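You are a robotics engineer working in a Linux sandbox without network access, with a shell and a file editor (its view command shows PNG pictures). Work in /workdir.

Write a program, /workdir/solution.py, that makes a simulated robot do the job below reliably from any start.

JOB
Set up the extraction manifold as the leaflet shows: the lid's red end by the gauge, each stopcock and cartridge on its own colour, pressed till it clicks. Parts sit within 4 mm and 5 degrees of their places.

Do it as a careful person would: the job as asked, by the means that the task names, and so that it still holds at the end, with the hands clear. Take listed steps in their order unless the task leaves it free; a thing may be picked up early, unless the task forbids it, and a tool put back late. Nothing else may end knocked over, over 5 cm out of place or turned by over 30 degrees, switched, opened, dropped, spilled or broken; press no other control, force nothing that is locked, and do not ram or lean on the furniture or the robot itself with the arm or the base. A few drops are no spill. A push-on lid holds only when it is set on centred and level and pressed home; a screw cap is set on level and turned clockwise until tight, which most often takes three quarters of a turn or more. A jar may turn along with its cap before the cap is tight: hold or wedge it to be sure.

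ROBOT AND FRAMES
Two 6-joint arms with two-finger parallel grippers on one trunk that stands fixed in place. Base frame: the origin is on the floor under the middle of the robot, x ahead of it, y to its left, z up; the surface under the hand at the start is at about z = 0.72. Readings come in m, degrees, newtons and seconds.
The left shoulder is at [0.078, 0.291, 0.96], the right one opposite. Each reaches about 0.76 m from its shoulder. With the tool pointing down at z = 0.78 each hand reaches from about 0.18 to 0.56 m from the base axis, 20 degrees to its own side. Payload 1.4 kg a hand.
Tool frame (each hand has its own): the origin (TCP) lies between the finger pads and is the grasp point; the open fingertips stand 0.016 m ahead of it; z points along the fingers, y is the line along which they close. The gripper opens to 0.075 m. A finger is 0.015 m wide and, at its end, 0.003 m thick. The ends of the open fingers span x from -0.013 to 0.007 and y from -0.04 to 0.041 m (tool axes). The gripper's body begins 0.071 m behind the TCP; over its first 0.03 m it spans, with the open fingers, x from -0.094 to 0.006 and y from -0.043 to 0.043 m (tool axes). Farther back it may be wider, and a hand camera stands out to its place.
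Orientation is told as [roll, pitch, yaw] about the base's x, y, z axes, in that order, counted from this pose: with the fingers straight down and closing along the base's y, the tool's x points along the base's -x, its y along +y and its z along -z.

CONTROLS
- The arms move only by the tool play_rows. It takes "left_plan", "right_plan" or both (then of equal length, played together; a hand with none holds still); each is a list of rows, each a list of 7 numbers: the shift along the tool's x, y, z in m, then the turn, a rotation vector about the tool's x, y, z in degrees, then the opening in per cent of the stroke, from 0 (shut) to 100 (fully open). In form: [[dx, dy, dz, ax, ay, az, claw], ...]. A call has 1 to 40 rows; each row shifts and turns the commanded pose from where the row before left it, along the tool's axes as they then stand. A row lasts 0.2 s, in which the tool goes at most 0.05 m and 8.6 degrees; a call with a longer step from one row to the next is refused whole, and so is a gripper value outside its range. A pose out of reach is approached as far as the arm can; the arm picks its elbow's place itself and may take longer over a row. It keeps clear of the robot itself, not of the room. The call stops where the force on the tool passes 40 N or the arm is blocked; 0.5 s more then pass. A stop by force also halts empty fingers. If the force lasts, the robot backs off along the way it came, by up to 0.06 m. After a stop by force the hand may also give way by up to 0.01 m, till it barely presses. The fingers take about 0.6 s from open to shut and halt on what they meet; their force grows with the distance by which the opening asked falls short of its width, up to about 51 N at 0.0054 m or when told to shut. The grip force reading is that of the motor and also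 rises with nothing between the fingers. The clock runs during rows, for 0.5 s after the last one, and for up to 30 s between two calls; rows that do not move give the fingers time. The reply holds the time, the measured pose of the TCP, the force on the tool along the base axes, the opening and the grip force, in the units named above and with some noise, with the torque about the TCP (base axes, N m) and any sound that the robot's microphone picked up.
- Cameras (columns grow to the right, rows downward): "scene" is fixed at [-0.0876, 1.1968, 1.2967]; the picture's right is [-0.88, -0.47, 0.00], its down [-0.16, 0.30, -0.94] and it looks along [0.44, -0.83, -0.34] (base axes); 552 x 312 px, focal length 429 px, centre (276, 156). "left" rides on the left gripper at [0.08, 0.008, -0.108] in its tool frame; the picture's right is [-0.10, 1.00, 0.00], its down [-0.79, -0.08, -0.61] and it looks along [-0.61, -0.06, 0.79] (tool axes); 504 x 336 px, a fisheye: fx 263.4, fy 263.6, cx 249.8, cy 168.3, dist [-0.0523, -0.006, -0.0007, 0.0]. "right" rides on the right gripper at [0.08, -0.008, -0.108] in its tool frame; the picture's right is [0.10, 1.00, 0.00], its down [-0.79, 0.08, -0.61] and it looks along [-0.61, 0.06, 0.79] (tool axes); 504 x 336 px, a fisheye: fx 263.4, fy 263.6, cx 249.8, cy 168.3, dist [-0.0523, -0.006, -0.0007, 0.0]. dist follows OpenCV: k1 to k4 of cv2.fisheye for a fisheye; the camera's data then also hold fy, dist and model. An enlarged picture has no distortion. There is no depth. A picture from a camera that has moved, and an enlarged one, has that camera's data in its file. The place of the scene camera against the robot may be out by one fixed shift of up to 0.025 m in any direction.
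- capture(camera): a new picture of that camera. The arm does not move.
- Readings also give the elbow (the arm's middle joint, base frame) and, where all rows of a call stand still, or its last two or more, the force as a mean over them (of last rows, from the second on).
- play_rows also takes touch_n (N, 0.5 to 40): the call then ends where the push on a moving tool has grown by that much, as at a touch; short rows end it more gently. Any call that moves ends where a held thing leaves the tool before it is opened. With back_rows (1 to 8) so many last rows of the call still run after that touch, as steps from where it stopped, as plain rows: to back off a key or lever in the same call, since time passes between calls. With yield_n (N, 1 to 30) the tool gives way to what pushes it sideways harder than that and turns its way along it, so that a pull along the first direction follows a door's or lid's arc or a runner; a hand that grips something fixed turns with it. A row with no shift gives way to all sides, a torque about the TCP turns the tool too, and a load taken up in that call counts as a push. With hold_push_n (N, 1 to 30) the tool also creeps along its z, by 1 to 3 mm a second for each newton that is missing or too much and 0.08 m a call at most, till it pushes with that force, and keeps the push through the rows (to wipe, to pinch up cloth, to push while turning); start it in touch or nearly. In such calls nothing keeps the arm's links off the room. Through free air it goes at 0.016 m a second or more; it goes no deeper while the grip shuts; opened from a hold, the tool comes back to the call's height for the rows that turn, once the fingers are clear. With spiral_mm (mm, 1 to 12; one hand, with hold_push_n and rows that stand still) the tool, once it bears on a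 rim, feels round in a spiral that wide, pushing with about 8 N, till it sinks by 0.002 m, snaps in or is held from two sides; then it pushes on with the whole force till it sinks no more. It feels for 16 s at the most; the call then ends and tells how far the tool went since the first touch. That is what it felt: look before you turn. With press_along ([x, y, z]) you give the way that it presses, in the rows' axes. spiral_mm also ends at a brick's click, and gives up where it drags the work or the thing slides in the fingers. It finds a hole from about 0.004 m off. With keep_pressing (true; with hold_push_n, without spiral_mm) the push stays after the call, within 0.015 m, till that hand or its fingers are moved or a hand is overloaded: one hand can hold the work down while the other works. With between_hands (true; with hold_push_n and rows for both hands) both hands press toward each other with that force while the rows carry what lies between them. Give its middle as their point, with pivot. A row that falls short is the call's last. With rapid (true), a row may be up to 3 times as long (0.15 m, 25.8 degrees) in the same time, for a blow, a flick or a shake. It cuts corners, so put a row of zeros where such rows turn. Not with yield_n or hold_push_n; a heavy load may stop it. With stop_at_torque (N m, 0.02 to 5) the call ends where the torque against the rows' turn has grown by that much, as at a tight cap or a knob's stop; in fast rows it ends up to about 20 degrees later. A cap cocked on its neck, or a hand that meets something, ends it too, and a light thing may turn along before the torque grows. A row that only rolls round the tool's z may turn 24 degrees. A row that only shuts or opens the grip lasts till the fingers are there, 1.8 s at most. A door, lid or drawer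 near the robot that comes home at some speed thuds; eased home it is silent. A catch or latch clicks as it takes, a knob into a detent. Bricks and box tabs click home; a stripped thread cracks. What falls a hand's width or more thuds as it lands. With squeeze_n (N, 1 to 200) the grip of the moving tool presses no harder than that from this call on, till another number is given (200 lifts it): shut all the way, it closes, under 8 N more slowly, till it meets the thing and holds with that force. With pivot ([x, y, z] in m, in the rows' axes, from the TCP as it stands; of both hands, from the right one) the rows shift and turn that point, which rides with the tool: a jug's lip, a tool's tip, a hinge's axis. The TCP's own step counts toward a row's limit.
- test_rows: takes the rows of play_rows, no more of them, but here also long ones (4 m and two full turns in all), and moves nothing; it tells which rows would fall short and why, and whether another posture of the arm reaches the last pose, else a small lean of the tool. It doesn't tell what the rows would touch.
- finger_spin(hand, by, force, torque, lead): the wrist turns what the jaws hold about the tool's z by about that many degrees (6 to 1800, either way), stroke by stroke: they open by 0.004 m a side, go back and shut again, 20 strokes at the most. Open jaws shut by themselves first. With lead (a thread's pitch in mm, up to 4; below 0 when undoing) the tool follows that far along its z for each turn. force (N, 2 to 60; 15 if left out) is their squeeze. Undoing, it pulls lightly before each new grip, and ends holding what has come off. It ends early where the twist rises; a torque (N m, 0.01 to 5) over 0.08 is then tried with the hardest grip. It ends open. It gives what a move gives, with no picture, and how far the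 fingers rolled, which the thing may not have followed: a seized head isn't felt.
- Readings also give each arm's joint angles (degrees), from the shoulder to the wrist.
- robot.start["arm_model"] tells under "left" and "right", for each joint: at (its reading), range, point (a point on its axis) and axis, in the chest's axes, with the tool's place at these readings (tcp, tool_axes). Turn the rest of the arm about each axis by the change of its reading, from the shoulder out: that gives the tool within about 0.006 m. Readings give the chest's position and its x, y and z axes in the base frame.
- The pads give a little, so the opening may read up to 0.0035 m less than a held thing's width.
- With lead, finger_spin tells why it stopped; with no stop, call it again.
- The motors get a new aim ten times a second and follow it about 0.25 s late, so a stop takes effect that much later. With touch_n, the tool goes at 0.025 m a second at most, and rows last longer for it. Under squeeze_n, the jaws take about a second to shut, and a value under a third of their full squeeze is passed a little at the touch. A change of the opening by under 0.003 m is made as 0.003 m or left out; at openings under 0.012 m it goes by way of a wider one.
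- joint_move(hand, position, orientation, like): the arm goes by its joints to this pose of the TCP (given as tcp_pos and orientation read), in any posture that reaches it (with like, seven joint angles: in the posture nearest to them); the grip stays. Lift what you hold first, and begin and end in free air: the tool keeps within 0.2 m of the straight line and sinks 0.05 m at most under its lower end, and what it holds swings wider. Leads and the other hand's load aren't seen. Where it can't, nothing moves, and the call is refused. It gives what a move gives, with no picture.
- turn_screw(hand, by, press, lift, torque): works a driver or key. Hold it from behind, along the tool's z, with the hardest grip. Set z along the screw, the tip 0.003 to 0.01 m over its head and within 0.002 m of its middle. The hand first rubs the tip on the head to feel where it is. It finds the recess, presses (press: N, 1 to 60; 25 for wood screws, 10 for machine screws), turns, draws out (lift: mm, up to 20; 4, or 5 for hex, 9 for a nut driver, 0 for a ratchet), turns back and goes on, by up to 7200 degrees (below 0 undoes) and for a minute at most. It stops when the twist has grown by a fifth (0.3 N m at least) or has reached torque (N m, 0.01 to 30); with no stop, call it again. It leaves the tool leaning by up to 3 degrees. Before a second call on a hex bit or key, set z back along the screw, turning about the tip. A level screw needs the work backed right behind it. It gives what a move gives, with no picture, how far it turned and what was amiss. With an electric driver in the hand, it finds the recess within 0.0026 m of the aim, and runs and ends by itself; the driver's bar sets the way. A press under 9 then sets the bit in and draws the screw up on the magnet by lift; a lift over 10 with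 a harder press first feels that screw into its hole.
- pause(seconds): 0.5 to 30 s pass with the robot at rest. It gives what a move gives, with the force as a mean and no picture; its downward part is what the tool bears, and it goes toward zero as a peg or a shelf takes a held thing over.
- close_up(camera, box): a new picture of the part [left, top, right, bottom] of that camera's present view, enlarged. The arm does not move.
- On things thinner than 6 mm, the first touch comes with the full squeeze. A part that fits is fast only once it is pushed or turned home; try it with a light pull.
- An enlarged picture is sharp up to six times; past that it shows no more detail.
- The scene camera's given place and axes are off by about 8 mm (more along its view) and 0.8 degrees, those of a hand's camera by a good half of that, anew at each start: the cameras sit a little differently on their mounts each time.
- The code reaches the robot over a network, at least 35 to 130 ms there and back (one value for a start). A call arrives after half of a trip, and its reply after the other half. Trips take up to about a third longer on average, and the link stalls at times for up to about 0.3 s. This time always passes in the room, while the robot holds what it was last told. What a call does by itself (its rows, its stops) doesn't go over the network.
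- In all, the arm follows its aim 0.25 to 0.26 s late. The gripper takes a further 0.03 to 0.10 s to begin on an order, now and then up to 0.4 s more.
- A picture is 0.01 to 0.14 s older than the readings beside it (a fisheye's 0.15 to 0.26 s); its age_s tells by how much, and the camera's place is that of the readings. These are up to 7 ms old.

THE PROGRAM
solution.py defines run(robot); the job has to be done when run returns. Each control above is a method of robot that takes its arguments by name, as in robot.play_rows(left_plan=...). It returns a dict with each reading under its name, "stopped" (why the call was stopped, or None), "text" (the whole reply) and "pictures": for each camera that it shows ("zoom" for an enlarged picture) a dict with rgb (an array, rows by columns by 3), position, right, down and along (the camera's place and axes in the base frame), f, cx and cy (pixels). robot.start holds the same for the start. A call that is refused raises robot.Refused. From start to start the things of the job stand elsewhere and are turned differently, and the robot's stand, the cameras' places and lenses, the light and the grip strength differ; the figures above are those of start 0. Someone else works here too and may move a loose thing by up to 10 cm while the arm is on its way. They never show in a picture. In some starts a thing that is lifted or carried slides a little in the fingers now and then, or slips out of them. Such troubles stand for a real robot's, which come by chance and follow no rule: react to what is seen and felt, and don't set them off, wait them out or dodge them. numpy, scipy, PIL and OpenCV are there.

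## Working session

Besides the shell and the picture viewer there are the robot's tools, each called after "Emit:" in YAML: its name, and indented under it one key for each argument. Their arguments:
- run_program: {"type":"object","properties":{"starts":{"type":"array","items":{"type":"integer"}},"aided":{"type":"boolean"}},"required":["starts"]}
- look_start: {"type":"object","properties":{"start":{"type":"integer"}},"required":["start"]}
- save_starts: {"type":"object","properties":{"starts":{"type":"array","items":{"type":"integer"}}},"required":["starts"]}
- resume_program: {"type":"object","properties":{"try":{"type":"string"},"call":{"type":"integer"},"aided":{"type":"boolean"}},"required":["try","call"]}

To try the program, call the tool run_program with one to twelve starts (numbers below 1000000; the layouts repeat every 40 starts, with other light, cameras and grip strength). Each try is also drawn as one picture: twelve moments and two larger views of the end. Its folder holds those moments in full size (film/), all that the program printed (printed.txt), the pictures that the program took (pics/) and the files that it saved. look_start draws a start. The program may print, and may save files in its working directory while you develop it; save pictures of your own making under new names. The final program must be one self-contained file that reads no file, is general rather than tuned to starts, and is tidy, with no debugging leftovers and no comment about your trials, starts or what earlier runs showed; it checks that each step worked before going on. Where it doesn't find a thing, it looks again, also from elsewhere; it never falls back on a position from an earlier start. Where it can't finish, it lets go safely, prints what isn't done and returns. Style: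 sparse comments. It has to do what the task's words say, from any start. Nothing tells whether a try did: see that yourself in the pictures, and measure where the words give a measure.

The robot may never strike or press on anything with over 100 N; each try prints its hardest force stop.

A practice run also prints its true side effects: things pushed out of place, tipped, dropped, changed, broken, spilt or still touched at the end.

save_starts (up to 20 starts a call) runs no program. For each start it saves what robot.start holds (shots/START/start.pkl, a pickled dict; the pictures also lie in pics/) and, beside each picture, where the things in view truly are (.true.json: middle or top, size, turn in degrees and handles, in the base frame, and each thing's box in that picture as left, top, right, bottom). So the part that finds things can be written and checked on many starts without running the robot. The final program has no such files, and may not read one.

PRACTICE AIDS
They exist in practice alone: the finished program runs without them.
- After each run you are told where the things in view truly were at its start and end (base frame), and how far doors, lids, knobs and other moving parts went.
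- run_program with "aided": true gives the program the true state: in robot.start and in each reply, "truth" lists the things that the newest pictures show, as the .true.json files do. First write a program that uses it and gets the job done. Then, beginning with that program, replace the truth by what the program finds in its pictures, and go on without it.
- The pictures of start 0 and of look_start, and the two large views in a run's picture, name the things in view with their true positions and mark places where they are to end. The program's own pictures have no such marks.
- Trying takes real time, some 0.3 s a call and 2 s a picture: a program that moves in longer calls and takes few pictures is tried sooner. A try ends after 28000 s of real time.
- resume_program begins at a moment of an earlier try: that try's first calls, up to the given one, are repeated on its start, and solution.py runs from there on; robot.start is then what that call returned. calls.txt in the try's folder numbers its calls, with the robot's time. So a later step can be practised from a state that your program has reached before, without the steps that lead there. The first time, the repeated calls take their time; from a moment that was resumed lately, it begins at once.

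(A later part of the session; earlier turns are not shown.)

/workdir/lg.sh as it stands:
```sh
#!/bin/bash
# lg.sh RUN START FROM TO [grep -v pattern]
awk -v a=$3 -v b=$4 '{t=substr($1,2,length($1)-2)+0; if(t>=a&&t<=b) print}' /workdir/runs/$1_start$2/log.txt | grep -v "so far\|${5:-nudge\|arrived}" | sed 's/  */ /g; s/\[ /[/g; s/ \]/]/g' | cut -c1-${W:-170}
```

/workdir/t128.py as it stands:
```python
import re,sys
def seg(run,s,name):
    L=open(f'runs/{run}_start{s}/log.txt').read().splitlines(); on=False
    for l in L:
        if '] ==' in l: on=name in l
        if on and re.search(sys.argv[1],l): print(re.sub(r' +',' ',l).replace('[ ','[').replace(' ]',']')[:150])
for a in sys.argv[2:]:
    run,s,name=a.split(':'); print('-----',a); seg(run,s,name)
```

View /workdir/v/ends.png

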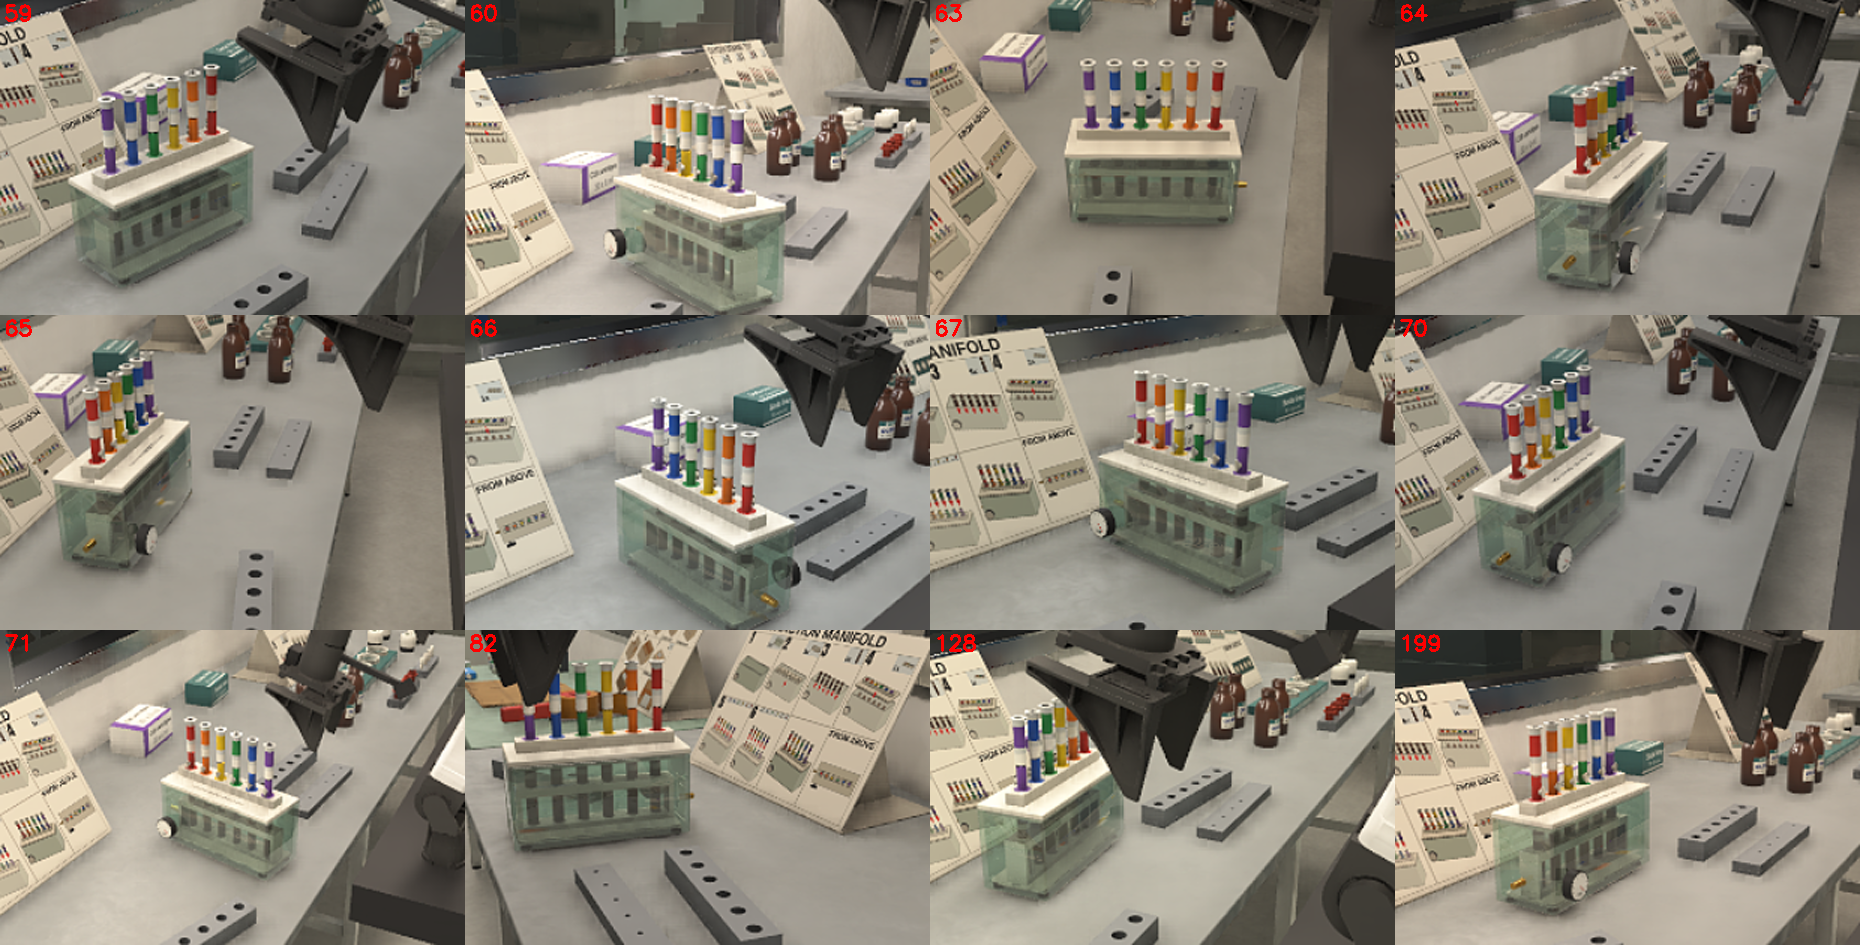

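```bash
cd /workdir; python3 t128.py "." "034:65:orange cartridge" | grep -v "travel\|arrived\|watch\|nudge" | cut -c1-170 | head -90
```

```text
----- 034:65:orange cartridge
[1309] == orange cartridge 0 5
[1309] leg right 10.01 tilt -75 [6.42 6.42 57.78] w0.015 to None [0.39 0.1 0.73]
[1321] fit146 spot orange cartridge q0.78 [1.25 -0.77 0.01] [-0.05 -0. -0.1]
[1321] fit147 rack cartridge rack q0.62 [-0.17 0.79 -1.81] [0.13 -0.37 0.25]
[1321] fit148 beside green cartridge q0.57 [-0.37 -0.33 -0.11] [8. 38.99 4.2]
[1321] fit149 beside blue cartridge q0.46 [-2.42 25.5 0.37] [1.57 -0.09 -172.8]
[1323] fit150 spot orange cartridge q0.77 0.79/282 0.77/266 [0.67 0.41 -0.22] [0.06 -0. -0.01]
[1323] fit151 rack cartridge rack q0.67 [-0.07 0.51 -0.44] [0.06 -0.24 -0.]
[1326] aimed 3 [3.21 0.19] [0.18 -0.49 -0.]
[1330] aimed 2 [15.92 0.03] [0.25 -3.84 -0.06]
[1333] TROUBLE the fingers landed on something [0.54 -0.28 0.73]
[1344] fit152 search cartridge rack q0.77 0.76/136 0.82/172 0.75/174 [-0.56 -2.94 2.85] [-0.62 0.48 -0.1]
[1344] leg right 10.36 tilt -75 [6.42 6.42 57.78] w0.015 to None [0.39 0.1 0.73]
[1349] fit153 spot orange cartridge q0.79 [0.94 -0.46 0.06] [-0.05 -0. -0.12]
[1349] fit154 rack cartridge rack q0.64 [0.73 2.28 -2.75] [0.23 -0.22 0.02]
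[1349] fit155 beside green cartridge q0.46 [2.27 -0.74 -0.2] [5.12 32.48 10.82]
[1349] fit156 beside blue cartridge q0.65 [-0.3 3.26 -0.48] [2.65 -79.84 1.92]
[1349] leg right 11.16 tilt -75 [8.96 8.96 32.78] w0.015 to None [0.39 0.1 0.73]
[1355] fit157 spot orange cartridge q0.80 0.80/288 0.82/273 [0.78 -0.65 -0.38] [-0.06 0.01 0.06]
[1355] fit158 rack cartridge rack q0.64 [0.26 -1.03 2.18] [-0.04 -0.01 0.13]
[1355] aimed 0 [1.04 -0.53] [-0.23 -0.08 0.12]
[1359] aimed 2 [12.18 0.26] [0.09 -3.11 0.6]
[1361] TROUBLE the fingers landed on something [0.54 -0.28 0.73]
[1372] fit159 search cartridge rack q0.75 0.76/139 0.83/170 0.68/173 [-0.86 -0.67 0.01] [-0.19 0.24 -0.17]
[1372] leg right 11.52 tilt 90 [8.34 8.34 26.] w0.015 to None [0.37 0.03 0.73]
[1380] fit160 spot orange cartridge q0.79 [1.75 0.01 0.3] [0.44 -0.02 0.15]
[1380] fit161 rack cartridge rack q0.71 [1.13 0.8 1.54] [0.02 0.15 0.2]
[1380] fit162 beside green cartridge q0.73 [0.17 0.4 0.16] [6.78 23.49 0.8]
[1380] fit163 beside purple cartridge q0.29 [-21.24 -12.03 -36.87] [60.36 85.58 100.85]
[1380] fit164 beside purple cartridge q0.19 [-40.59 -20.29 -37.25] [44.11 102.02 110.61]
[1380] leg right 12.6 tilt 105 [8.96 8.96 45.22] w0.015 to None [0.37 0.03 0.73]
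[1387] fit165 spot orange cartridge q0.76 0.80/270 0.74/252 [0.92 -0.24 -0.12] [0.21 -0.01 -0.07]
[1387] fit166 rack cartridge rack q0.66 [0.01 -0.58 -1.26] [0.08 -0.05 -0.05]
[1388] aimed 1 [0.78 0.22] [0.24 0.12 -0.42]
[1392] aimed 2 [12.02 1.28] [0.31 -2.89 -0.56]
[1394] TROUBLE the fingers landed on something [0.54 -0.28 0.73]
[1406] fit167 search cartridge rack q0.76 0.70/135 0.85/163 0.76/172 [-1.06 -1.46 -0.21] [-0.09 -0.1 -0.08]
[1406] leg right 11.88 tilt -75 [6.42 6.42 57.78] w0.015 to None [0.39 0.1 0.73]
[1412] fit168 spot orange cartridge q0.79 [1.39 -0.12 0.02] [-0.52 0.03 -0.1]
[1412] fit169 rack cartridge rack q0.64 [0.98 0.31 0.45] [0. -0.13 0.05]
[1412] fit170 beside green cartridge q0.48 [2.35 -0.97 -0.13] [5.49 38.6 11.81]
[1412] fit171 beside blue cartridge q0.47 [-0.73 4.85 -0.52] [1.28 -44.43 -1.08]
[1412] leg right 12.72 tilt 90 [8.34 8.34 26.] w0.015 to None [0.37 0.03 0.73]
[1421] fit172 spot orange cartridge q0.73 [2.14 -0.61 0.43] [0.31 -0.02 0.09]
[1421] fit173 rack cartridge rack q0.70 [0.15 1.93 1.64] [-0.06 0.22 0.01]
[1421] fit174 beside green cartridge q0.71 [0.07 0.42 0.24] [7.71 29.15 1.29]
[1421] fit175 beside blue cartridge q0.37 [-4.63 17.44 0.4] [-12.34 -15.58 -85.84]
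[1421] fit176 beside purple cartridge q0.28 [-27.17 -17.58 -37.81] [70.88 82.55 107.]
[1421] fit177 beside purple cartridge q0.27 [-27.14 -20.08 -37.47] [62.97 87.68 106.78]
[1423] fit178 spot orange cartridge q0.72 0.75/215 0.72/251 [0.78 0.01 -0.18] [0.17 -0.02 -0.14]
[1423] fit179 rack cartridge rack q0.70 [0.16 -0.18 -1.03] [0.08 -0.07 -0.21]
[1426] aimed 3 [3.01 -0.03] [-0.81 -0.38 -0.01]
[1430] aimed 2 [14.52 -0.58] [-1.65 -3.45 0.24]
[1432] TROUBLE the fingers landed on something [0.54 -0.28 0.73]
[1444] fit180 search cartridge rack q0.76 0.72/135 0.83/165 0.76/172 [-1.98 -1.51 -0.43] [-0.02 -0.01 0.13]
[1444] leg right 11.74 tilt -60 [8.77 8.77 35.23] w0.015 to None [0.39 0.1 0.73]
[1450] fit181 spot orange cartridge q0.76 [1.3 -0.33 -0.04] [-0.47 0.03 -0.03]
[1450] fit182 rack cartridge rack q0.64 [1.76 1.16 -0.46] [-0.07 -0.1 0.]
[1452] fit183 spot orange cartridge q0.74 0.76/308 0.74/307 [0.8 0.1 -0.15] [-0.02 0.01 0.05]
[1452] fit184 rack cartridge rack q0.64 [-0.33 1.18 -0.83] [0.61 -0.29 0.1]
[1455] aimed 3 [3.14 2.41] [0.17 -0.56 0.63]
[1459] aimed 2 [15.02 1.68] [0.06 -3.74 0.49]
[1461] TROUBLE the fingers landed on something [0.54 -0.28 0.73]
[1473] fit185 search cartridge rack q0.77 0.77/138 0.82/170 0.74/173 [-0.67 -2.21 0.3] [-0.55 0.38 -0.15]
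[1473] leg right 13.33 tilt -75 [8.96 8.96 32.78] w0.015 to None [0.39 0.1 0.73]
[1478] fit186 spot orange cartridge q0.84 [1.21 -0.6 0.01] [-0.09 0. -0.05]
[1478] fit187 rack cartridge rack q0.66 [1.07 1.37 0.47] [-0. -0.1 0.03]
[1478] fit188 beside green cartridge q0.67 [-0.4 0.07 -0.18] [7.56 29.3 0.96]
[1478] fit189 beside blue cartridge q0.48 [-0.02 4.38 -0.35] [1.29 -42.2 -0.17]
[1480] fit190 spot orange cartridge q0.83 0.85/274 0.82/270 [0.41 0.27 -0.18] [-0.01 0. 0.03]
[1480] fit191 rack cartridge rack q0.62 [-0.07 0.14 -0.3] [0.01 -0.06 0.07]
[1483] aimed 3 [1.38 1.37] [0.11 -0.29 0.08]
[1487] aimed 2 [12.55 2.35] [0.31 -3.3 0.1]
[1489] TROUBLE the fingers landed on something [0.54 -0.28 0.73]
[1501] fit192 search cartridge rack q0.76 0.74/138 0.81/171 0.74/173 [-1.81 -1.1 1.47] [-0.02 0.17 -0.05]
[1501] leg right 12.38 tilt 90 [8.34 8.34 26.] w0.015 to None [0.37 0.03 0.73]
[1509] fit193 spot orange cartridge q0.82 [0.92 -0.56 -0.07] [0.43 -0.02 0.17]
[1509] fit194 rack cartridge rack q0.70 [1.97 1.11 -0.14] [0.04 0.26 0.15]
[1509] fit195 beside green cartridge q0.71 [1.08 -0.05 0.14] [8.07 30.49 1.33]
[1509] fit196 beside blue cartridge q0.32 [-3. 17.86 0.44] [8.49 11. -82.76]
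[1509] fit197 beside purple cartridge q0.33 [-25.36 -15.47 -36.76] [63.77 86.27 105.66]
[1509] fit198 beside purple cartridge q0.34 [-25.73 -14.6 -36.48] [63.23 88.25 108.27]
[1509] leg right 14.72 tilt 90 [8.34 8.34 26.] w0.015 to None [0.37 0.03 0.73]
[1514] fit199 spot orange cartridge q0.76 0.83/262 0.70/261 [1.71 0.05 0.43] [0.27 -0.02 -0.02]
[1514] fit200 rack cartridge rack q0.70 [0.15 0.12 0.16] [0.03 -0.17 -0.06]
[1518] aimed 3 [2.32 -0.42] [-0.72 -0.03 -0.43]
[1521] aimed 2 [13.69 -1.6] [-1.87 -3.05 -0.01]
[1524] TROUBLE the fingers landed on something [0.54 -0.28 0.73]
[1535] fit201 search cartridge rack q0.77 0.72/137 0.84/164 0.76/172 [-1.26 -1.38 -1.22] [-0.06 -0.1 -0.05]
```

```bash
cd /workdir; cat t102.py; cat src/62_grips.py
```

```text
from dev import *
import sys
cp=sorted(glob.glob(f'runs/{sys.argv[1]}/cp_*.pkl'),key=lambda s:float(s.split('_')[-1][:-4]))
t=float(sys.argv[2])
J=restore(None,[c for c in cp if float(c.split('_')[-1][:-4])<=t][-1])
# top view map
def px(p): return (int(500-p[1]*900), int(720-p[0]*900))
im=np.full((560,1000,3),255,np.uint8)
cols=[(255,0,0),(255,140,0),(200,200,0),(0,160,0),(0,0,255),(160,0,200)]
for p in J.posts:
    c=p.pose[0,:3,3]; cv2.circle(im,px(c),int(p.size[0,0]*900),(180,180,180),1); cv2.putText(im,f"{(c[2]+p.size[0,2]-.72)*1000:.0f}",px(c),0,.3,(90,90,90))
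for t in J.things:
    h=cv2.convexHull(np.int32([px(p) for p in t.corners])); cv2.polylines(im,[h],True,cols[t.colour] if 0<=t.colour<6 else (0,0,0),1)
cv2.polylines(im,[np.int32([px(p) for p in J.outline])],True,(0,200,200),1)
for s in SIDES: cv2.circle(im,px(shoulder(s)+(.05,0,0)),5,(0,0,0),-1)
show([im],'a',1)
# ---------------------------------------------------------------- choosing grips

TURNS = 48
PUSH = 16
TILTS = (-120, -105, -90, -75, -60, -50, -42, -30, -15, 0, 15, 30, 45, 55, 62, 70, 80, 90, 105, 120, 132)
PADS = np.array([-0.002, 0, 0.01])
TIP_CORNERS = np.array([[0.0055, 0, 0.016], [-0.009, 0, 0.016]])
# Where a part may be pinched: the stretch of its axis, its width there, heights, depth of the axis in the fingers, cost.
LUER = (1, 9), 4.7, (-2, 1), 4.2, 2
PINCHES = {
    "vial": [((0, 92), 16, (72, 82), 7, 0), ((0, 92), 16, (15, 45), 7, 1)],
    "stopcock": [((9, 41), 13, (31, 36, 38.5, 42.5), 6, 0), ((9, 41), 13, (38.5,), 3.4, 2.5), LUER],
    "cartridge": [((12, 71), 15, (20, 28, 37, 45, 53), 7.8, 0), ((12, 71), 15, (28, 50), 4.2, 2.5), LUER],
}
RING = np.array([heading(a) for a in np.arange(0, 360, 10) * DEG])
KNOBS = {
    "vial": np.zeros((0, 3)),
    "stopcock": np.r_[list(product((-1.7, 1.7), (-12, -9), np.linspace(13, 27, 5))), 6.4 * RING + 9 * EZ] / 1000,
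    "cartridge": np.r_[10.5 * RING + 72 * EZ, 7.4 * RING + 12 * EZ, 4 * RING + 9 * EZ] / 1000,
}
SPINS = pose(turn(2, np.arange(TURNS) * 2 * math.pi / TURNS))


@dataclass
class Grips:
    """Tool poses in a thing's frame; those of a round part are each tried at all turns about its axis."""
    pose: np.ndarray
    width: np.ndarray
    cost: np.ndarray
    spins: np.ndarray


def tilt_of(grasp):
    return math.atan2(-grasp[2, 0], -grasp[2, 2])


def contact(kind, grasp, span):
    """How much of this stretch of the axis lies between the pads."""
    axis = np.arange(*span, 0.5)[:, None] * EZ / 1000
    return under_finger(apply(inv(grasp), axis), -0.001).sum() * 0.0005


def fouls(kind, grasps, width):
    """Whether the pads would meet a handle or a flange first."""
    back = inv(grasps)
    knobs = KNOBS[kind] @ np.swapaxes(back[..., :3, :3], -1, -2) + back[..., None, :3, 3]
    return (under_finger(knobs, 0.0015) & (abs(knobs[..., 1]) > width[..., None] / 2 + 0.0002)).any(-1)


@cache
def grips_for(kind):
    if kind not in PINCHES:
        return bar_grips(kind)
    found = []
    for (span, width, heights, depth, base), tilt in product(PINCHES[kind], np.array(TILTS) * DEG):
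        along = np.array([math.sin(tilt), 0, math.cos(tilt)])
        across = cross(along, EY) * (1 if tilt >= 0 else -1)
        pad = along * (along @ (-0.002, 0, 0.011)) + across * ((TIP_CORNERS @ across).max() - depth / 1000)
        R = turn(1, -tilt) @ DOWN
        for height in heights if abs(tilt) > 48 * DEG or not base else ():
            grasp = pose(R, height / 1000 * EZ - R @ pad)
            length = contact(kind, grasp, span)
            if length >= min(0.0062, width / 1000 - 0.001) and not fouls(kind, SPINS @ grasp, np.array(width / 1000)).all():
                cost = base + max(0.011 - length, 0) * 120 + min(max(tilt - 45 * DEG, -0.7 * tilt, 0), 0.8) * 0.8
                found.append((grasp, width / 1000, cost))
    if kind == "stopcock":
        # End to end, which serves to lay it down elsewhere.
        for side, x in product((1, -1), (0.001, -0.002, -0.0045)):
            R = turn(0, side * math.pi / 2)
            found.append((pose(R, 0.0205 * EZ - R @ (x, 0, 0.0115)), 0.041, 1 + 200 * abs(x + 0.002)))
    return Grips(*map(np.array, zip(*found)), SPINS)


def bar_grips(kind):
    """Pinches across the carrier's top deck or the lid's bar."""
    width, depth = {"carrier": (0.032, 0.012), "lid": (0.028, 0.0145)}[kind]
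    found = []
    for x, tilt, side, lean in product(np.arange(-1, 2) * 0.02, np.r_[-30:51:10, 55] * DEG, (0, math.pi), np.r_[-18:19:6] * DEG):
        R = turn(0, lean) @ turn(2, side) @ turn(1, -tilt) @ DOWN
        tip = TIP_CORNERS.mean(0) - 0.005 * EZ
        lowest = ((TIP_CORNERS - tip) @ R[2]).min()
        if kind == "lid":
            lowest -= abs(math.sin(lean)) * (width / 2 + 0.005)
        place = (x, 0, EXTENT[kind][2] - depth - lowest) - R @ tip
        found.append((pose(R, place), width, (x / 0.025) ** 2 + abs(tilt) + (lean / (11 * DEG)) ** 2))
    return Grips(*map(np.array, zip(*found)), SPINS[:1])


@dataclass(eq=False)
class Station:
    """A place where a thing can rest: in what (None for the bench), where in it, and how deep."""
    host: Thing
    local: np.ndarray
    depth: float = 0.0
    cost: float = 0.0
    free_turn: bool = True
    clicks: bool = False
    drop: float = 0.0

    @property
    def pose(self):
        return self.host.pose @ self.local if self.host else self.local

    @property
    def seat(self):
        return shifted(self.pose, -self.drop * EZ)

    @property
    def mouth(self):
        return apply(self.pose, self.depth * EZ)

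    @property
    def lift(self):
        return self.depth + 0.018

    @property
    def upright(self):
        return self.pose[2, 2] > 0.7

    def holds(self, thing):
        miss = twist_of(inv(self.seat) @ thing.pose, np.zeros(3))
        if thing.kind in LYING:
            square = miss[2] < 0.0055 and thing.axis @ self.pose[:3, 2] > math.cos(8 * DEG)
        else:
            square = miss[2] < 0.008 and norm(miss[3:]) < 4.5 * DEG
        fast = thing.fast or not self.clicks and thing.kind != "lid"
        return square and fast and thing.host is self.host and norm(miss[:2]) < 0.012


def opening(kind, width, upright):
    """The least gap with which the fingers come and go."""
    return np.maximum(width, 0.021 * (upright and kind == "cartridge")) + (0.005 if kind in PINCHES else 0.008)


def hardest_push(arm, q):
    """The downward push at which the command would lie so far beyond the tool that the arm counts as blocked."""
    J = jacobian(arm.side, q, PADS)
    give = J[..., 2, :] / STIFFNESS
    lead = (J @ give[..., None])[..., 0]
    spare = np.where(give > 0, q - LOW, HIGH - q) / (abs(give) + 1e-9)
    return np.minimum(np.minimum(0.095 / norm(lead[..., :3]), 14.5 * DEG / norm(lead[..., 3:])), spare.min(-1))


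def visit_costs(arm, kind, grips, station, space, per_metre=0.0, grace=0.0):
    """The cost of each grip, at each turn, on a thing at this station; infinite where it can't be had.

    Poses close to where something went wrong cost more. A grace of 1 waives the margins, for a thing already in hand."""
    T = station.pose @ grips.spins @ grips.pose[:, None]
    gap = np.broadcast_to(opening(kind, grips.width, station.upright)[:, None], T.shape[:2])
    tips = T[..., 2, 3] + (T[..., 2, :3] @ TIP_CORNERS.T).min(-1) - abs(T[..., 2, 1]) * (gap / 2 + 0.002)
    which = np.flatnonzero((tips > TABLE + 0.0003 - 0.005 * grace) & (T[..., 2, 2] < 0.1 + 0.2 * grace))
    T, gap = T.reshape(-1, 4, 4)[which], gap.ravel()[which]
    q, slack = reachable(arm, T)
    above, spare = reachable(arm, shifted(T, station.lift * EZ))
    slack = np.minimum(slack, spare)
    costs = np.full(tips.size, np.inf)
    keep = (slack > -3.5 * DEG * grace) & (abs(above - q).max(-1, initial=0) < 1)
    if keep.any():
        centres, radii = arm_spheres(arm, q[keep], gap[keep])
        clear = np.minimum(space.clearance(centres, radii, 0.008), space.clearance(centres + 0.02 * EZ, radii, 0.008))
        if kind in LYING:
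            # No neighbour may stand between the fingers.
            clear = np.minimum(clear, space.clearance(*arm_spheres(arm, q[keep], 0), 0.008))
        cost = 1.5 * np.maximum(1 - slack[keep] / (8 * DEG), 0) ** 2 + 1.5 * np.exp(-np.maximum(clear, -0.01) / 0.002)
        cost += 0.15 * q[keep, 5] ** 2 + per_metre * span(q[keep], arm.q)
        if station.host and kind in WEIGHT:
            cost += 3 * np.maximum(1 - (above[keep, 2] - 20 * DEG) / (35 * DEG), 0) ** 2
        if kind in LYING and not station.upright:
            # The lower finger of a leaning hand sets the part rolling.
            cost += 4 * T[keep, 2, 1] ** 2
        if kind in LYING and not grace:
            cost += 3 * np.maximum(1 - (np.minimum(q, above)[keep, 2] - 32 * DEG) / (10 * DEG), 0) ** 2
        if station.clicks:
            pressed = q[keep] - PUSH * jacobian(arm.side, q[keep], PADS)[:, 2] / STIFFNESS
            cost += np.maximum(PUSH - hardest_push(arm, q[keep]), 0) ** 2 / 8
            cost += 300 * np.maximum(-0.005 - Space([BODY]).clearance(*arm_spheres(arm, pressed, gap[keep])), 0)
        for upset in arm.upsets:
            cost += 1.5 * np.exp(-(((T[keep] - upset) * (2, 2, 2, 20)) ** 2).sum((1, 2)))
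        costs[which[keep]] = np.where((clear > -0.004 - 0.001 * grace) & (headroom(centres, radii) > -0.005 * grace), cost, np.inf)
    return costs.reshape(tips.shape)
```

```bash
cd /workdir; python3 t102.py 034_start65 1310; d=runs/034_start65; ls $d/f150* $d/f160* $d/f152* $d/f148*; python3 mont.py v/b.png 3 0.8 $d/f148_beside0.jpg $d/f150_spot1.jpg $d/f151_rack0.jpg $d/f152_search0.jpg $d/f152_search1.jpg $d/f165_spot1.jpg; sed -n '/def take_aim/,/def dip/p' src/20_arm.py; ./lg.sh 034 65 1321 1334 | cut -c1-200
```

```text
runs/034_start65/f148_beside0.jpg
runs/034_start65/f150_spot0.jpg
runs/034_start65/f150_spot1.jpg
runs/034_start65/f152_search0.jpg
runs/034_start65/f152_search1.jpg
runs/034_start65/f152_search2.jpg
runs/034_start65/f160_spot0.jpg
    def take_aim(self, goal, point, within, turn_within, tries=5):
        """Nudges as few joints as will do, till a dip would bring a point of the tool to its place in the goal.

        Returns how far the point has been moved."""
        start = apply(self.tool, point)
        scale = np.r_[within, within, 0.006, np.ones(3) * turn_within]
        for tried in range(tries + 1):
            q = self.swung(self.q, point, apply(goal, point)[2])
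            T, J = self.fk(q), self.jacobian(q, point)
            miss = twist_of(goal @ inv(T), apply(T, point)) / scale
            effect = (J - np.outer(J[:, 1] * (1, 1, 0, 1, 1, 1), J[2] / J[2, 1])) / scale[:, None]
            least, change = miss @ miss, np.zeros(6)
            if norm((miss * scale)[:3]) > 0.04 or norm((miss * scale)[3:]) > 25 * DEG:
                raise Failed("the hand is far from its aim")
            if tried == tries or norm(miss[:2]) < 1 and norm(miss[3:]) < 1.5:
                break
            for joints in NUDGES:
                step = np.zeros(6)
                step[joints] = np.linalg.lstsq(effect[:, joints], miss, rcond=None)[0]
                scatter = np.where(step * self.way > 0, *SCATTER) * (step != 0) * norm(effect.T)
                cost = norm(effect @ step - miss) ** 2 + scatter @ scatter * (0.3 if tried < 2 else 1)
                if cost < least and abs(step).max() < 12 * DEG:
                    least, change = cost, step
            if not change.any():
                break
            note_nudge(self, miss * scale, change)
            self.nudge(change)
        note("aimed", tried, 1000 * (miss * scale)[:2], (miss * scale)[3:] / DEG)
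        return norm(apply(self.tool, point) - start)

    def nudge(self, change):
        way = np.where(change == 0, self.way, np.sign(change))
        spare = np.where(way == self.way, np.clip(self.stray * way, -0.1 * DEG, 0.5 * DEG), 0) * way
        aim = np.where(change == 0, self.aim, self.command(self.q + change, way) + spare)
        self.way = way
        self.send([aim] * 2)

    def press(self, goal, push, at, rows=3, keen=1):
        """Makes for a pose, with a push at a point of the tool that grows over the rows; if keen, against the joints' friction."""
        q = self.ik(goal)[0]
        self.way = np.where(abs(q - self.q) > 0.1 * DEG, np.sign(q - self.q), self.way)
        aim = self.command(q, keen * self.way) + push @ self.jacobian(q, at)[:3] / STIFFNESS
        return self.send([*np.linspace(self.aim, aim, rows + 1)[1:], aim])

    def urge(self, way, length, most):
        """Steps the fingertips along this way, pushing as hard as that takes up to the most; returns how far they got."""
        start, gone, push, risen = self.tool, 0.0, 0.0, 0.0
        for _ in range(22):
            if gone < length and push <= most:
                self.press(shifted(start, (gone + 0.005) * way - risen * EZ), push * (way - 0.25 * EZ), PADS, 2)
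                moved = apply(self.tool, PADS) - apply(start, PADS)
                note("urged", push, 1000 * moved @ way, 1000 * moved[2])
                push = max(push + max(1.5, most / 9) * (1 if moved @ way < gone + 0.002 else -1), 0)
                gone, risen = moved @ way, np.clip(risen + 0.7 * moved[2], -0.004, 0.008)
        return gone


def play(plans):
    """Plays the rows of one or both arms; tells why they were stopped, if they were."""
    one, elbow = next(iter(plans)), min(min(arm.motor[2], arm.aim[2]) for arm in plans)
    # Near full stretch an arm takes seconds to come to rest.
    length = max(len(rows) for rows in plans.values()) + int(np.interp(elbow / DEG, (33, 48), (11, 0)))
    for first in range(0, length, 40):
        count = min(40, length - first)
        reply = one.robot.play_rows(**{arm.side + "_plan": (rows[first:] + [[0] * 6 + [arm.claw]] * count)[:count]
                                       for arm, rows in plans.items()})
        for arm in one, one.other:
            arm.read(reply)
            arm.adrift |= bool(reply["stopped"]) or f"{arm.side} hand out of reach" in reply["text"]
        note_reply(reply, plans)
        for arm in one, one.other:
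            if arm.adrift and (reply["stopped"] or first + count == length):
                arm.anchor()
        for arm in plans:
            if arm.held and arm.emptied:
                raise Failed(f"the {arm.held.kind} left the fingers")
        if reply["stopped"]:
            return reply["stopped"]
    return None
[1321] fit146 spot orange cartridge q0.78 [1.25 -0.77 0.01] [-0.05 -0. -0.1]
[1321] fit147 rack cartridge rack q0.62 [-0.17 0.79 -1.81] [0.13 -0.37 0.25]
[1321] fit148 beside green cartridge q0.57 [-0.37 -0.33 -0.11] [8. 38.99 4.2]
[1321] fit149 beside blue cartridge q0.46 [-2.42 25.5 0.37] [1.57 -0.09 -172.8]
[1323] fit150 spot orange cartridge q0.77 0.79/282 0.77/266 [0.67 0.41 -0.22] [0.06 -0. -0.01]
[1323] fit151 rack cartridge rack q0.67 [-0.07 0.51 -0.44] [0.06 -0.24 -0.]
[1326] aimed 3 [3.21 0.19] [0.18 -0.49 -0.]
[1330] aimed 2 [15.92 0.03] [0.25 -3.84 -0.06]
[1333] TROUBLE the fingers landed on something [0.54 -0.28 0.73]
[1334] watch right -0.3964
[1334] travel right 9 [15.02 49.1 51.31 78.5 102.54 -114.6]
```

View /workdir/v/b.png

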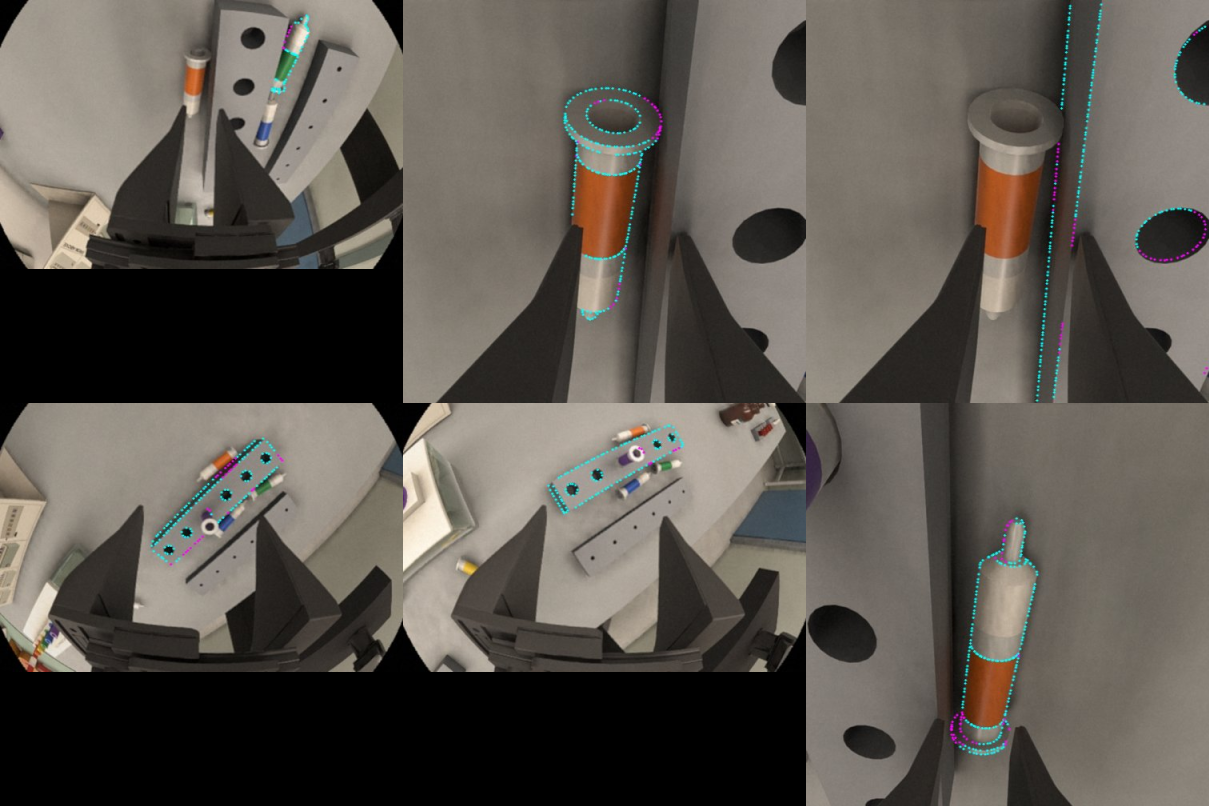

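View /workdir/v/a.png

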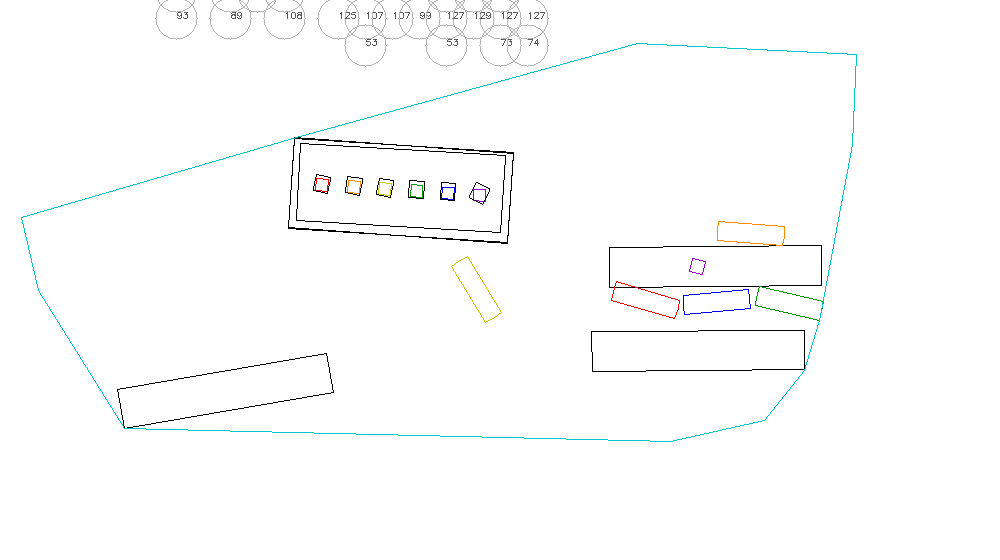

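```bash
cd /workdir; python3 t128.py "leg|seat|TROUBLE|PECK|heard|press|hold|STUCK|sight|shut" "034:71:purple cartridge" | cut -c1-150 | head -70
```

```text
----- 034:71:purple cartridge
[1337] leg left 1.211 tilt -42 [-4.95 4.95 54.51] w0.015 to purple stopcock [0.35 0.25 0.88]
[1352] shut 0.0135 [-0.63 -0. 0.51] 0.06301
[1354] fit164 hold purple cartridge q0.89 [-0.77 -0.75 0.01] [-0.61 0.73 0.06]
[1354] seat 0.4181 purple stopcock -52.5 0
[1358] fit165 sight purple cartridge q0.82 [-0.02 -0.04 0.08] [-0.01 0.04 0.1]
[1358] fit165 sight lid q0.79 [-0.64 0.6 -1.52] [1.88 -0.14 0.04]
[1366] PECK cartridge stopcock 0 [1.6 1.02 -1.71]
[1367] fit166 sight purple cartridge q0.79 [0.01 -0.07 0.19] [-0.06 -0.03 0.07]
[1367] fit166 sight lid q0.71 [1.58 -0.47 0.79] [-0.36 0.19 0.41]
[1372] PECK cartridge stopcock 1 [0.57 -0.08 -3.9]
[1373] fit167 sight purple cartridge q0.81 [-0.01 0. -0.01] [-0.03 0.03 0.08]
[1373] fit167 sight lid q0.70 [-0.17 -1.05 -0.08] [0.03 0.21 -0.19]
[1378] PECK cartridge stopcock 2 [3.61 3.43 -0.06]
[1380] fit168 sight purple cartridge q0.79 [0.01 -0.02 0.07] [-0.04 -0.03 0.07]
[1380] fit168 sight lid q0.77 [0.48 0.51 1.43] [-0.73 0.4 0.21]
[1385] fit169 sight purple cartridge q0.69 [0.06 -0.05 -0.08] [-0.11 -0.07 0.08]
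[1385] fit169 sight lid q0.77 [-0.77 0.1 0.04] [0.03 -0.55 -0.3]
[1390] PECK cartridge stopcock 3 [-1.18 1.85 -1.16]
[1391] fit170 sight purple cartridge q0.78 [-0.03 0.03 0.06] [0.03 0.06 0.08]
[1391] fit170 sight lid q0.73 [0.45 0.59 -2.23] [1.83 -0.33 0.05]
[1395] PECK cartridge stopcock 4 [5.59 4.37 1.35]
[1396] fit171 sight purple cartridge q0.83 [-0.02 -0. 0.02] [-0.02 0.04 0.07]
[1396] fit171 sight lid q0.75 [-0.67 0.03 -0.35] [-1.04 0.94 -0.26]
[1401] fit172 sight purple cartridge q0.80 [0. -0. -0.01] [-0.02 0. 0.07]
[1401] fit172 sight lid q0.77 [0.46 -0.64 1.72] [-0.05 -0.91 -0.09]
[1403] PECK cartridge stopcock 5 [1.11 0.52 -3.55]
[1405] fit173 sight purple cartridge q0.76 [-0.01 -0.01 0.06] [-0.01 0. 0.06]
[1405] fit173 sight lid q0.74 [-0.01 0.19 0.17] [-0.26 0.31 0.68]
[1407] fit174 sight purple cartridge q0.75 [-0. 0. -0.01] [-0.01 0.01 0.06]
[1407] fit174 sight lid q0.76 [-0.32 0.48 -4.22] [1.97 -0. -0.16]
[1414] PECK cartridge stopcock 6 [1.09 2.16 -0.76]
[1416] fit175 sight purple cartridge q0.70 [0.02 -0. -0.06] [-0.08 -0.04 0.06]
[1416] fit175 sight lid q0.70 [0.8 1.7 -2.75] [0.97 0.11 0.38]
[1417] fit176 sight purple cartridge q0.80 [-0.67 0.7 -0.39] [0.96 1.13 0.21]
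[1417] fit176 sight lid q0.78 [-2.37 0.4 -3.9] [1.43 0.14 -0.2]
[1422] PECK cartridge stopcock 7 [5.94 -1.21 8.57]
[1422] fit177 sight purple cartridge q0.72 [0.61 -0.77 0.35] [-1.02 -1.04 -0.18]
[1422] fit177 sight lid q0.59 [1.82 1.88 -5.92] [-0.47 -0.12 -0.22]
[1428] fit178 sight purple cartridge q0.76 [-0.01 -0.04 0.02] [-0.1 0.03 0.06]
[1428] fit178 sight lid q0.50 [0.69 7.95 -3.95] [-0.56 1.11 0.52]
[1435] PECK cartridge stopcock 8 [4.71 4.79 -5.07]
[1437] fit179 sight purple cartridge q0.86 [0.08 1.39 -0.66] [1.79 -0.11 0.09]
[1437] fit179 sight lid q0.60 [-1.25 -10.28 11.54] [0.11 0.55 -0.2]
[1442] fit180 sight purple cartridge q0.66 [-0.09 -1.38 0.54] [-1.87 0.08 0.07]
[1442] fit180 sight lid q0.68 [-1.29 -5.68 4.49] [1.35 -0.73 -0.57]
[1450] PECK cartridge stopcock 9 [6.66 0.43 -7.25]
[1452] fit181 sight purple cartridge q0.76 [0.48 1.99 -0.5] [2.85 -0.73 0.27]
[1452] fit181 sight lid q0.54 [0.74 6.37 -6.37] [-0.58 -0.1 0.26]
[1457] fit182 sight purple cartridge q0.57 [-0.05 -2.58 0.89] [-3.68 0.12 0.07]
[1457] fit182 sight lid q0.70 [0.6 0.35 -0.95] [0.37 0.23 -0.39]
[1465] PECK cartridge stopcock 10 [0.33 1.27 6.43]
[1465] fit183 sight purple cartridge q0.67 [-0.27 0.69 -0.29] [0.79 0.49 0.14]
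[1465] fit183 sight lid q0.53 [-0.15 1.86 -5.72] [-0.22 -0.38 0.22]
[1473] PECK cartridge stopcock 11 [1.66 -0.52 11.37]
[1473] TROUBLE the purple cartridge did not go in [0.36 0.24 0.94]
[1473] seat 0.4505 purple stopcock 142.5 0
[1486] fit184 sight purple cartridge q0.77 0.81/231 0.72/176 [0.51 -0.16 0.09] [-0.26 -0.86 -0.16]
[1486] fit184 sight lid q0.53 0.49/300 0.60/247 [0.62 1.38 3.52] [-2.37 -1.45 -0.5]
[1495] PECK cartridge stopcock 0 [-0.94 -1.08 -4.07]
[1498] press 8 19.03 [-0.88 -1.04 5.39] None
[1499] press 14 19.07 [-1.11 -0.6 3.58] None
[1501] press 18 19.1 [-1.11 -0.13 2.7] None
[1502] press 23 19.16 [-2.07 -0.23 1.47] None
[1503] press 28 19.18 [-3.26 0.11 -0.44] None
[1503] TROUBLE the purple cartridge did not click [0.35 0.25 0.92]
[1505] seat 10.26 None -152.9 0
[1524] leg left 1.261 tilt -42 [-4.95 4.95 54.51] w0.015 to purple stopcock [0.35 0.25 0.88]
[1535] shut 0.0135 [-1.79 0. -0.06] 0.03376
[1536] fit187 hold purple cartridge q0.81 [0.2 -0.23 -0.88] [2.2 1.4 -0.29]
```

```bash
cd /workdir; ./lg.sh 034 199 125 375 "travel|arrived|nudge|dipped" | cut -c1-150 | head -90
```

```text
[125] fit7 sight carrier q0.91 0.97/87 0.90/134 [-0.61 -0.81 -0.86] [0.05 -0.36 -0.]
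[125] fit7 sight tank q0.57 0.57/323 0.59/87 [-0.81 -1.96 -0.11] [0.4 0.37 -0.48]
[125] SEATED carrier [0.86 -0.73 -0.73] [-0.73 0.34 0.47]
[125] CHECKPOINT carrier call 69 cpu 22 wall 319
[125] == vial 0 5
[125] leg left 0.4893 tilt 45 [-1.39 10.59 88.36] w0.016 to carrier [0.61 -0.01 0.73]
[125] travel left 15 [6.11 4.67 137.12 -5.66 83.51 -5.99]
[131] arrived [-0.19 -0.12 0.22 -0.09 -0.32 -0.16]
[131] fit8 spot vial q0.83 [-0.46 0.1 2.11] [0.14 0.38 0.01]
[132] fit9 spot vial q0.85 0.84/240 0.88/204 [0.31 -0.59 -0.21] [-0.07 0.13 0.02]
[132] nudge [-0.15 -1.27] [-0.16 0.32 -0.01] by [0. 0. 0. 0. -0.36 0.19]
[134] aimed 1 [-0.5 -0.01] [0.25 0.42 0.12]
[135] aimed 0 [0.77 -0.16] [0.22 -0.05 0.14]
[139] shut 0.0148 [-1.34 0. -0.15] -0.1089
[141] fit10 hold vial q0.69 [3.52 -0.23 -0.35] [0.22 -1.74 0.06]
[141] seat 0.7434 carrier -22.5 0
[141] travel right 15 [25. -22. 112. 75. 90. 0.]
[146] arrived [-0.17 0.1 -0.5 0.23 -0.3 -0.24]
[146] travel left 15 [30.98 56.72 49.1 31.57 99.18 11.95]
[150] arrived [0.24 -0.38 1.34 -0.55 -0.02 0.11]
[150] watch right 0.2788
[150] travel right 16 [10.78 19.14 104.59 17.99 62.26 -98.75]
[154] arrived [-0.09 -0.14 0.09 0.3 -0.03 0.14]
[154] fit11 sight vial q0.67 0.62/205 0.76/156 [-0.6 0.25 -0.35] [0.8 1.54 -0.04]
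[154] fit11 sight carrier q0.81 0.79/379 0.97/78 [-1.95 0.52 -0.46] [-0.09 0.24 0.63]
[154] seat 0.328 carrier -15 0
[154] travel right 16 [25. -22. 112. 75. 90. 0.]
[159] arrived [-0.01 -0.41 0.39 -0.47 0.39 -0.16]
[159] travel left 4 [32.39 56.23 50.55 30.73 105.64 19.17]
[160] arrived [-0.08 -0.11 0.74 -0.19 -0.01 -0.12]
[160] watch right 0.187
[160] travel right 18 [19.65 8.64 136.91 -20.81 76.85 -105.89]
[165] arrived [-0.07 -0.02 0.18 0.27 -0.07 -0.11]
[165] fit12 sight vial q0.66 0.60/147 0.73/157 [1.42 -0.5 0.05] [-0.61 -1.02 0.04]
[165] fit12 sight carrier q0.87 0.85/289 0.99/71 [2.23 1.61 -1.37] [0.13 -0.35 -0.1]
[165] seat 0.5268 carrier -15 0
[165] travel right 18 [25. -22. 112. 75. 90. 0.]
[170] arrived [0.47 -0.19 -0.34 0.12 0.31 0.44]
[170] travel left 3 [32.25 57.48 48.06 32.81 105.68 18.79]
[171] arrived [0.08 -0.2 0.58 -0. -0.06 0.19]
[171] watch right 0.1226
[171] travel right 16 [-0.78 11.32 100.6 35.5 55.53 -109.75]
[176] arrived [0.06 -0.22 0.6 -0.42 0.2 0.04]
[176] fit13 sight vial q0.67 0.62/159 0.73/162 [-0.14 -0.07 -0.01] [-0.24 0.16 0.03]
[176] fit13 sight carrier q0.84 0.82/360 0.97/71 [-0.81 0.8 -0.77] [-0.03 -0.13 0.26]
[176] nudge [1.85 1.] [0.18 -0.5 0.19] by [0. 0. 0. -0.28 0.44 0.]
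[177] nudge [-0.37 0.57] [0.1 -0.21 0.08] by [0. 0. 0. 0.11 0. -0.18]
[178] nudge [0.24 -1.35] [-0.37 -0.23 -0.18] by [0. 0. 0. 0. 0. 0.75]
[180] aimed 3 [0.44 -0.28] [0.15 -0.31 -0.76]
[181] dipped [0.52 0.02 2.97]
[183] PECK vial carrier 0 [10.28 -2.76 2.48]
[185] fit14 sight vial q0.68 0.64/153 0.75/151 [0.08 -0.12 0.05] [-0.41 -0.2 0.05]
[185] fit14 sight carrier q0.83 0.82/386 0.94/82 [0.43 0.2 0.93] [0.08 -0.07 -0.3]
[185] nudge [-10.05 3.52] [1.4 1.94 -1.5] by [0. 0. 0. 2.31 -1.04 -1.31]
[187] nudge [-1.14 2.] [0.68 0.36 0.29] by [0. 0. 0. 0.36 0. -0.67]
[188] nudge [0.53 0.83] [0.04 0.16 0.99] by [0. 0. 0. 0. 0.44 0.54]
[189] nudge [1.41 -0.95] [-0.06 0. 0.37] by [0. 0. 0. -0.37 0. 0.]
[190] nudge [1.59 -1.53] [-0.17 -0.02 0.19] by [0. 0. 0. -0.43 0. 0.29]
[191] aimed 5 [-1.07 -0.5] [0.16 0.37 0.06]
[191] fit15 sight vial q0.64 0.56/154 0.74/155 [-0. 0.01 0.05] [0.27 -0.13 -0.04]
[191] fit15 sight carrier q0.83 0.81/362 0.98/72 [0.56 0.31 -0.52] [-0.03 -0.05 0.06]
[191] nudge [-0.41 -0.52] [-0.17 0.42 0.12] by [0. 0. 0. 0. 0. 0.34]
[192] aimed 1 [-0.33 0.3] [0.12 0.39 -0.16]
[194] dipped [1.39 -1.26 2.41]
[196] PECK vial carrier 1 [7.78 -3.28 2.06]
[197] fit16 sight vial q0.68 0.66/155 0.72/153 [-0.62 0.06 -0.02] [-0.02 0.51 0.02]
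[197] fit16 sight carrier q0.83 0.81/382 0.99/76 [-1.2 -1.69 1.] [0. -0. -0.]
[197] nudge [-6.1 0.13] [0.77 1.47 -0.5] by [0. 0. 0. 1.3 -0.75 0.]
[198] nudge [1.65 0.62] [0.66 0.17 0.13] by [0. 0. 0. -0.37 0. -0.89]
[200] nudge [1.67 0.17] [0.26 0.2 0.82] by [0. 0. 0. -0.38 0. -0.6]
[201] nudge [-0.29 0.83] [0.06 0.6 1.29] by [0. 0. 0. 0. 0. -0.38]
[202] aimed 4 [-0.43 0.26] [-0.27 0.66 1.67]
[202] fit17 sight vial q0.64 0.56/164 0.75/150 [0.8 -0.22 -0.04] [-0.23 -0.4 0.01]
[202] fit17 sight carrier q0.82 0.80/363 1.00/70 [1.29 1.21 -0.93] [-0.02 -0.17 0.35]
[202] nudge [0.35 1.72] [-0.12 0.82 2.02] by [0. 0. 0. 0.26 1.02 1.73]
[203] nudge [1.67 -1.46] [0.01 0.54 0.2] by [0. 0. 0. -0.45 0. 0.23]
[204] nudge [1.04 -1.64] [0.19 0.65 -0.35] by [0. 0. 0. -0.31 0. 0.49]
[205] nudge [0.81 -0.8] [0.54 0.63 -0.73] by [0. 0. 0. -0.23 0. 0.09]
[206] nudge [-1.48 0.38] [0.67 0.85 -0.74] by [0. 0. 0. 0.37 0. 0.23]
[207] aimed 5 [2.97 -2.48] [0.44 0. -1.1]
[209] dipped [-0.94 0.54 2.35]
[210] PECK vial carrier 2 [3.51 0.22 2.09]
[213] fit18 sight vial q0.68 0.64/152 0.76/152 [-0.81 -0.03 0.06] [-0.54 0.45 0.08]
[213] fit18 sight carrier q0.83 0.81/391 0.98/78 [-0.68 0.13 0.36] [0.12 -0.1 -0.39]
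[213] nudge [-7. 0.36] [1.44 0.82 -1.78] by [0. 0. 0. 1.31 -1.41 -1.65]
[214] nudge [1.5 -0.01] [0.65 -0.66 0.35] by [0. 0. 0. -0.36 0. -0.52]
[215] nudge [2.16 -1.05] [0.26 -0.83 0.75] by [0. 0. 0. -0.55 0. -0.15]
[216] nudge [0.07 0.61] [0.43 -0.48 1.1] by [0. 0. 0. 0. 0. -0.32]
[217] nudge [-1.43 1.06] [0.38 -0.19 1.32] by [0. 0. 0. 0.39 0. 0.]
[218] aimed 5 [2.76 -0.97] [-0.06 -0.88 1.36]
```

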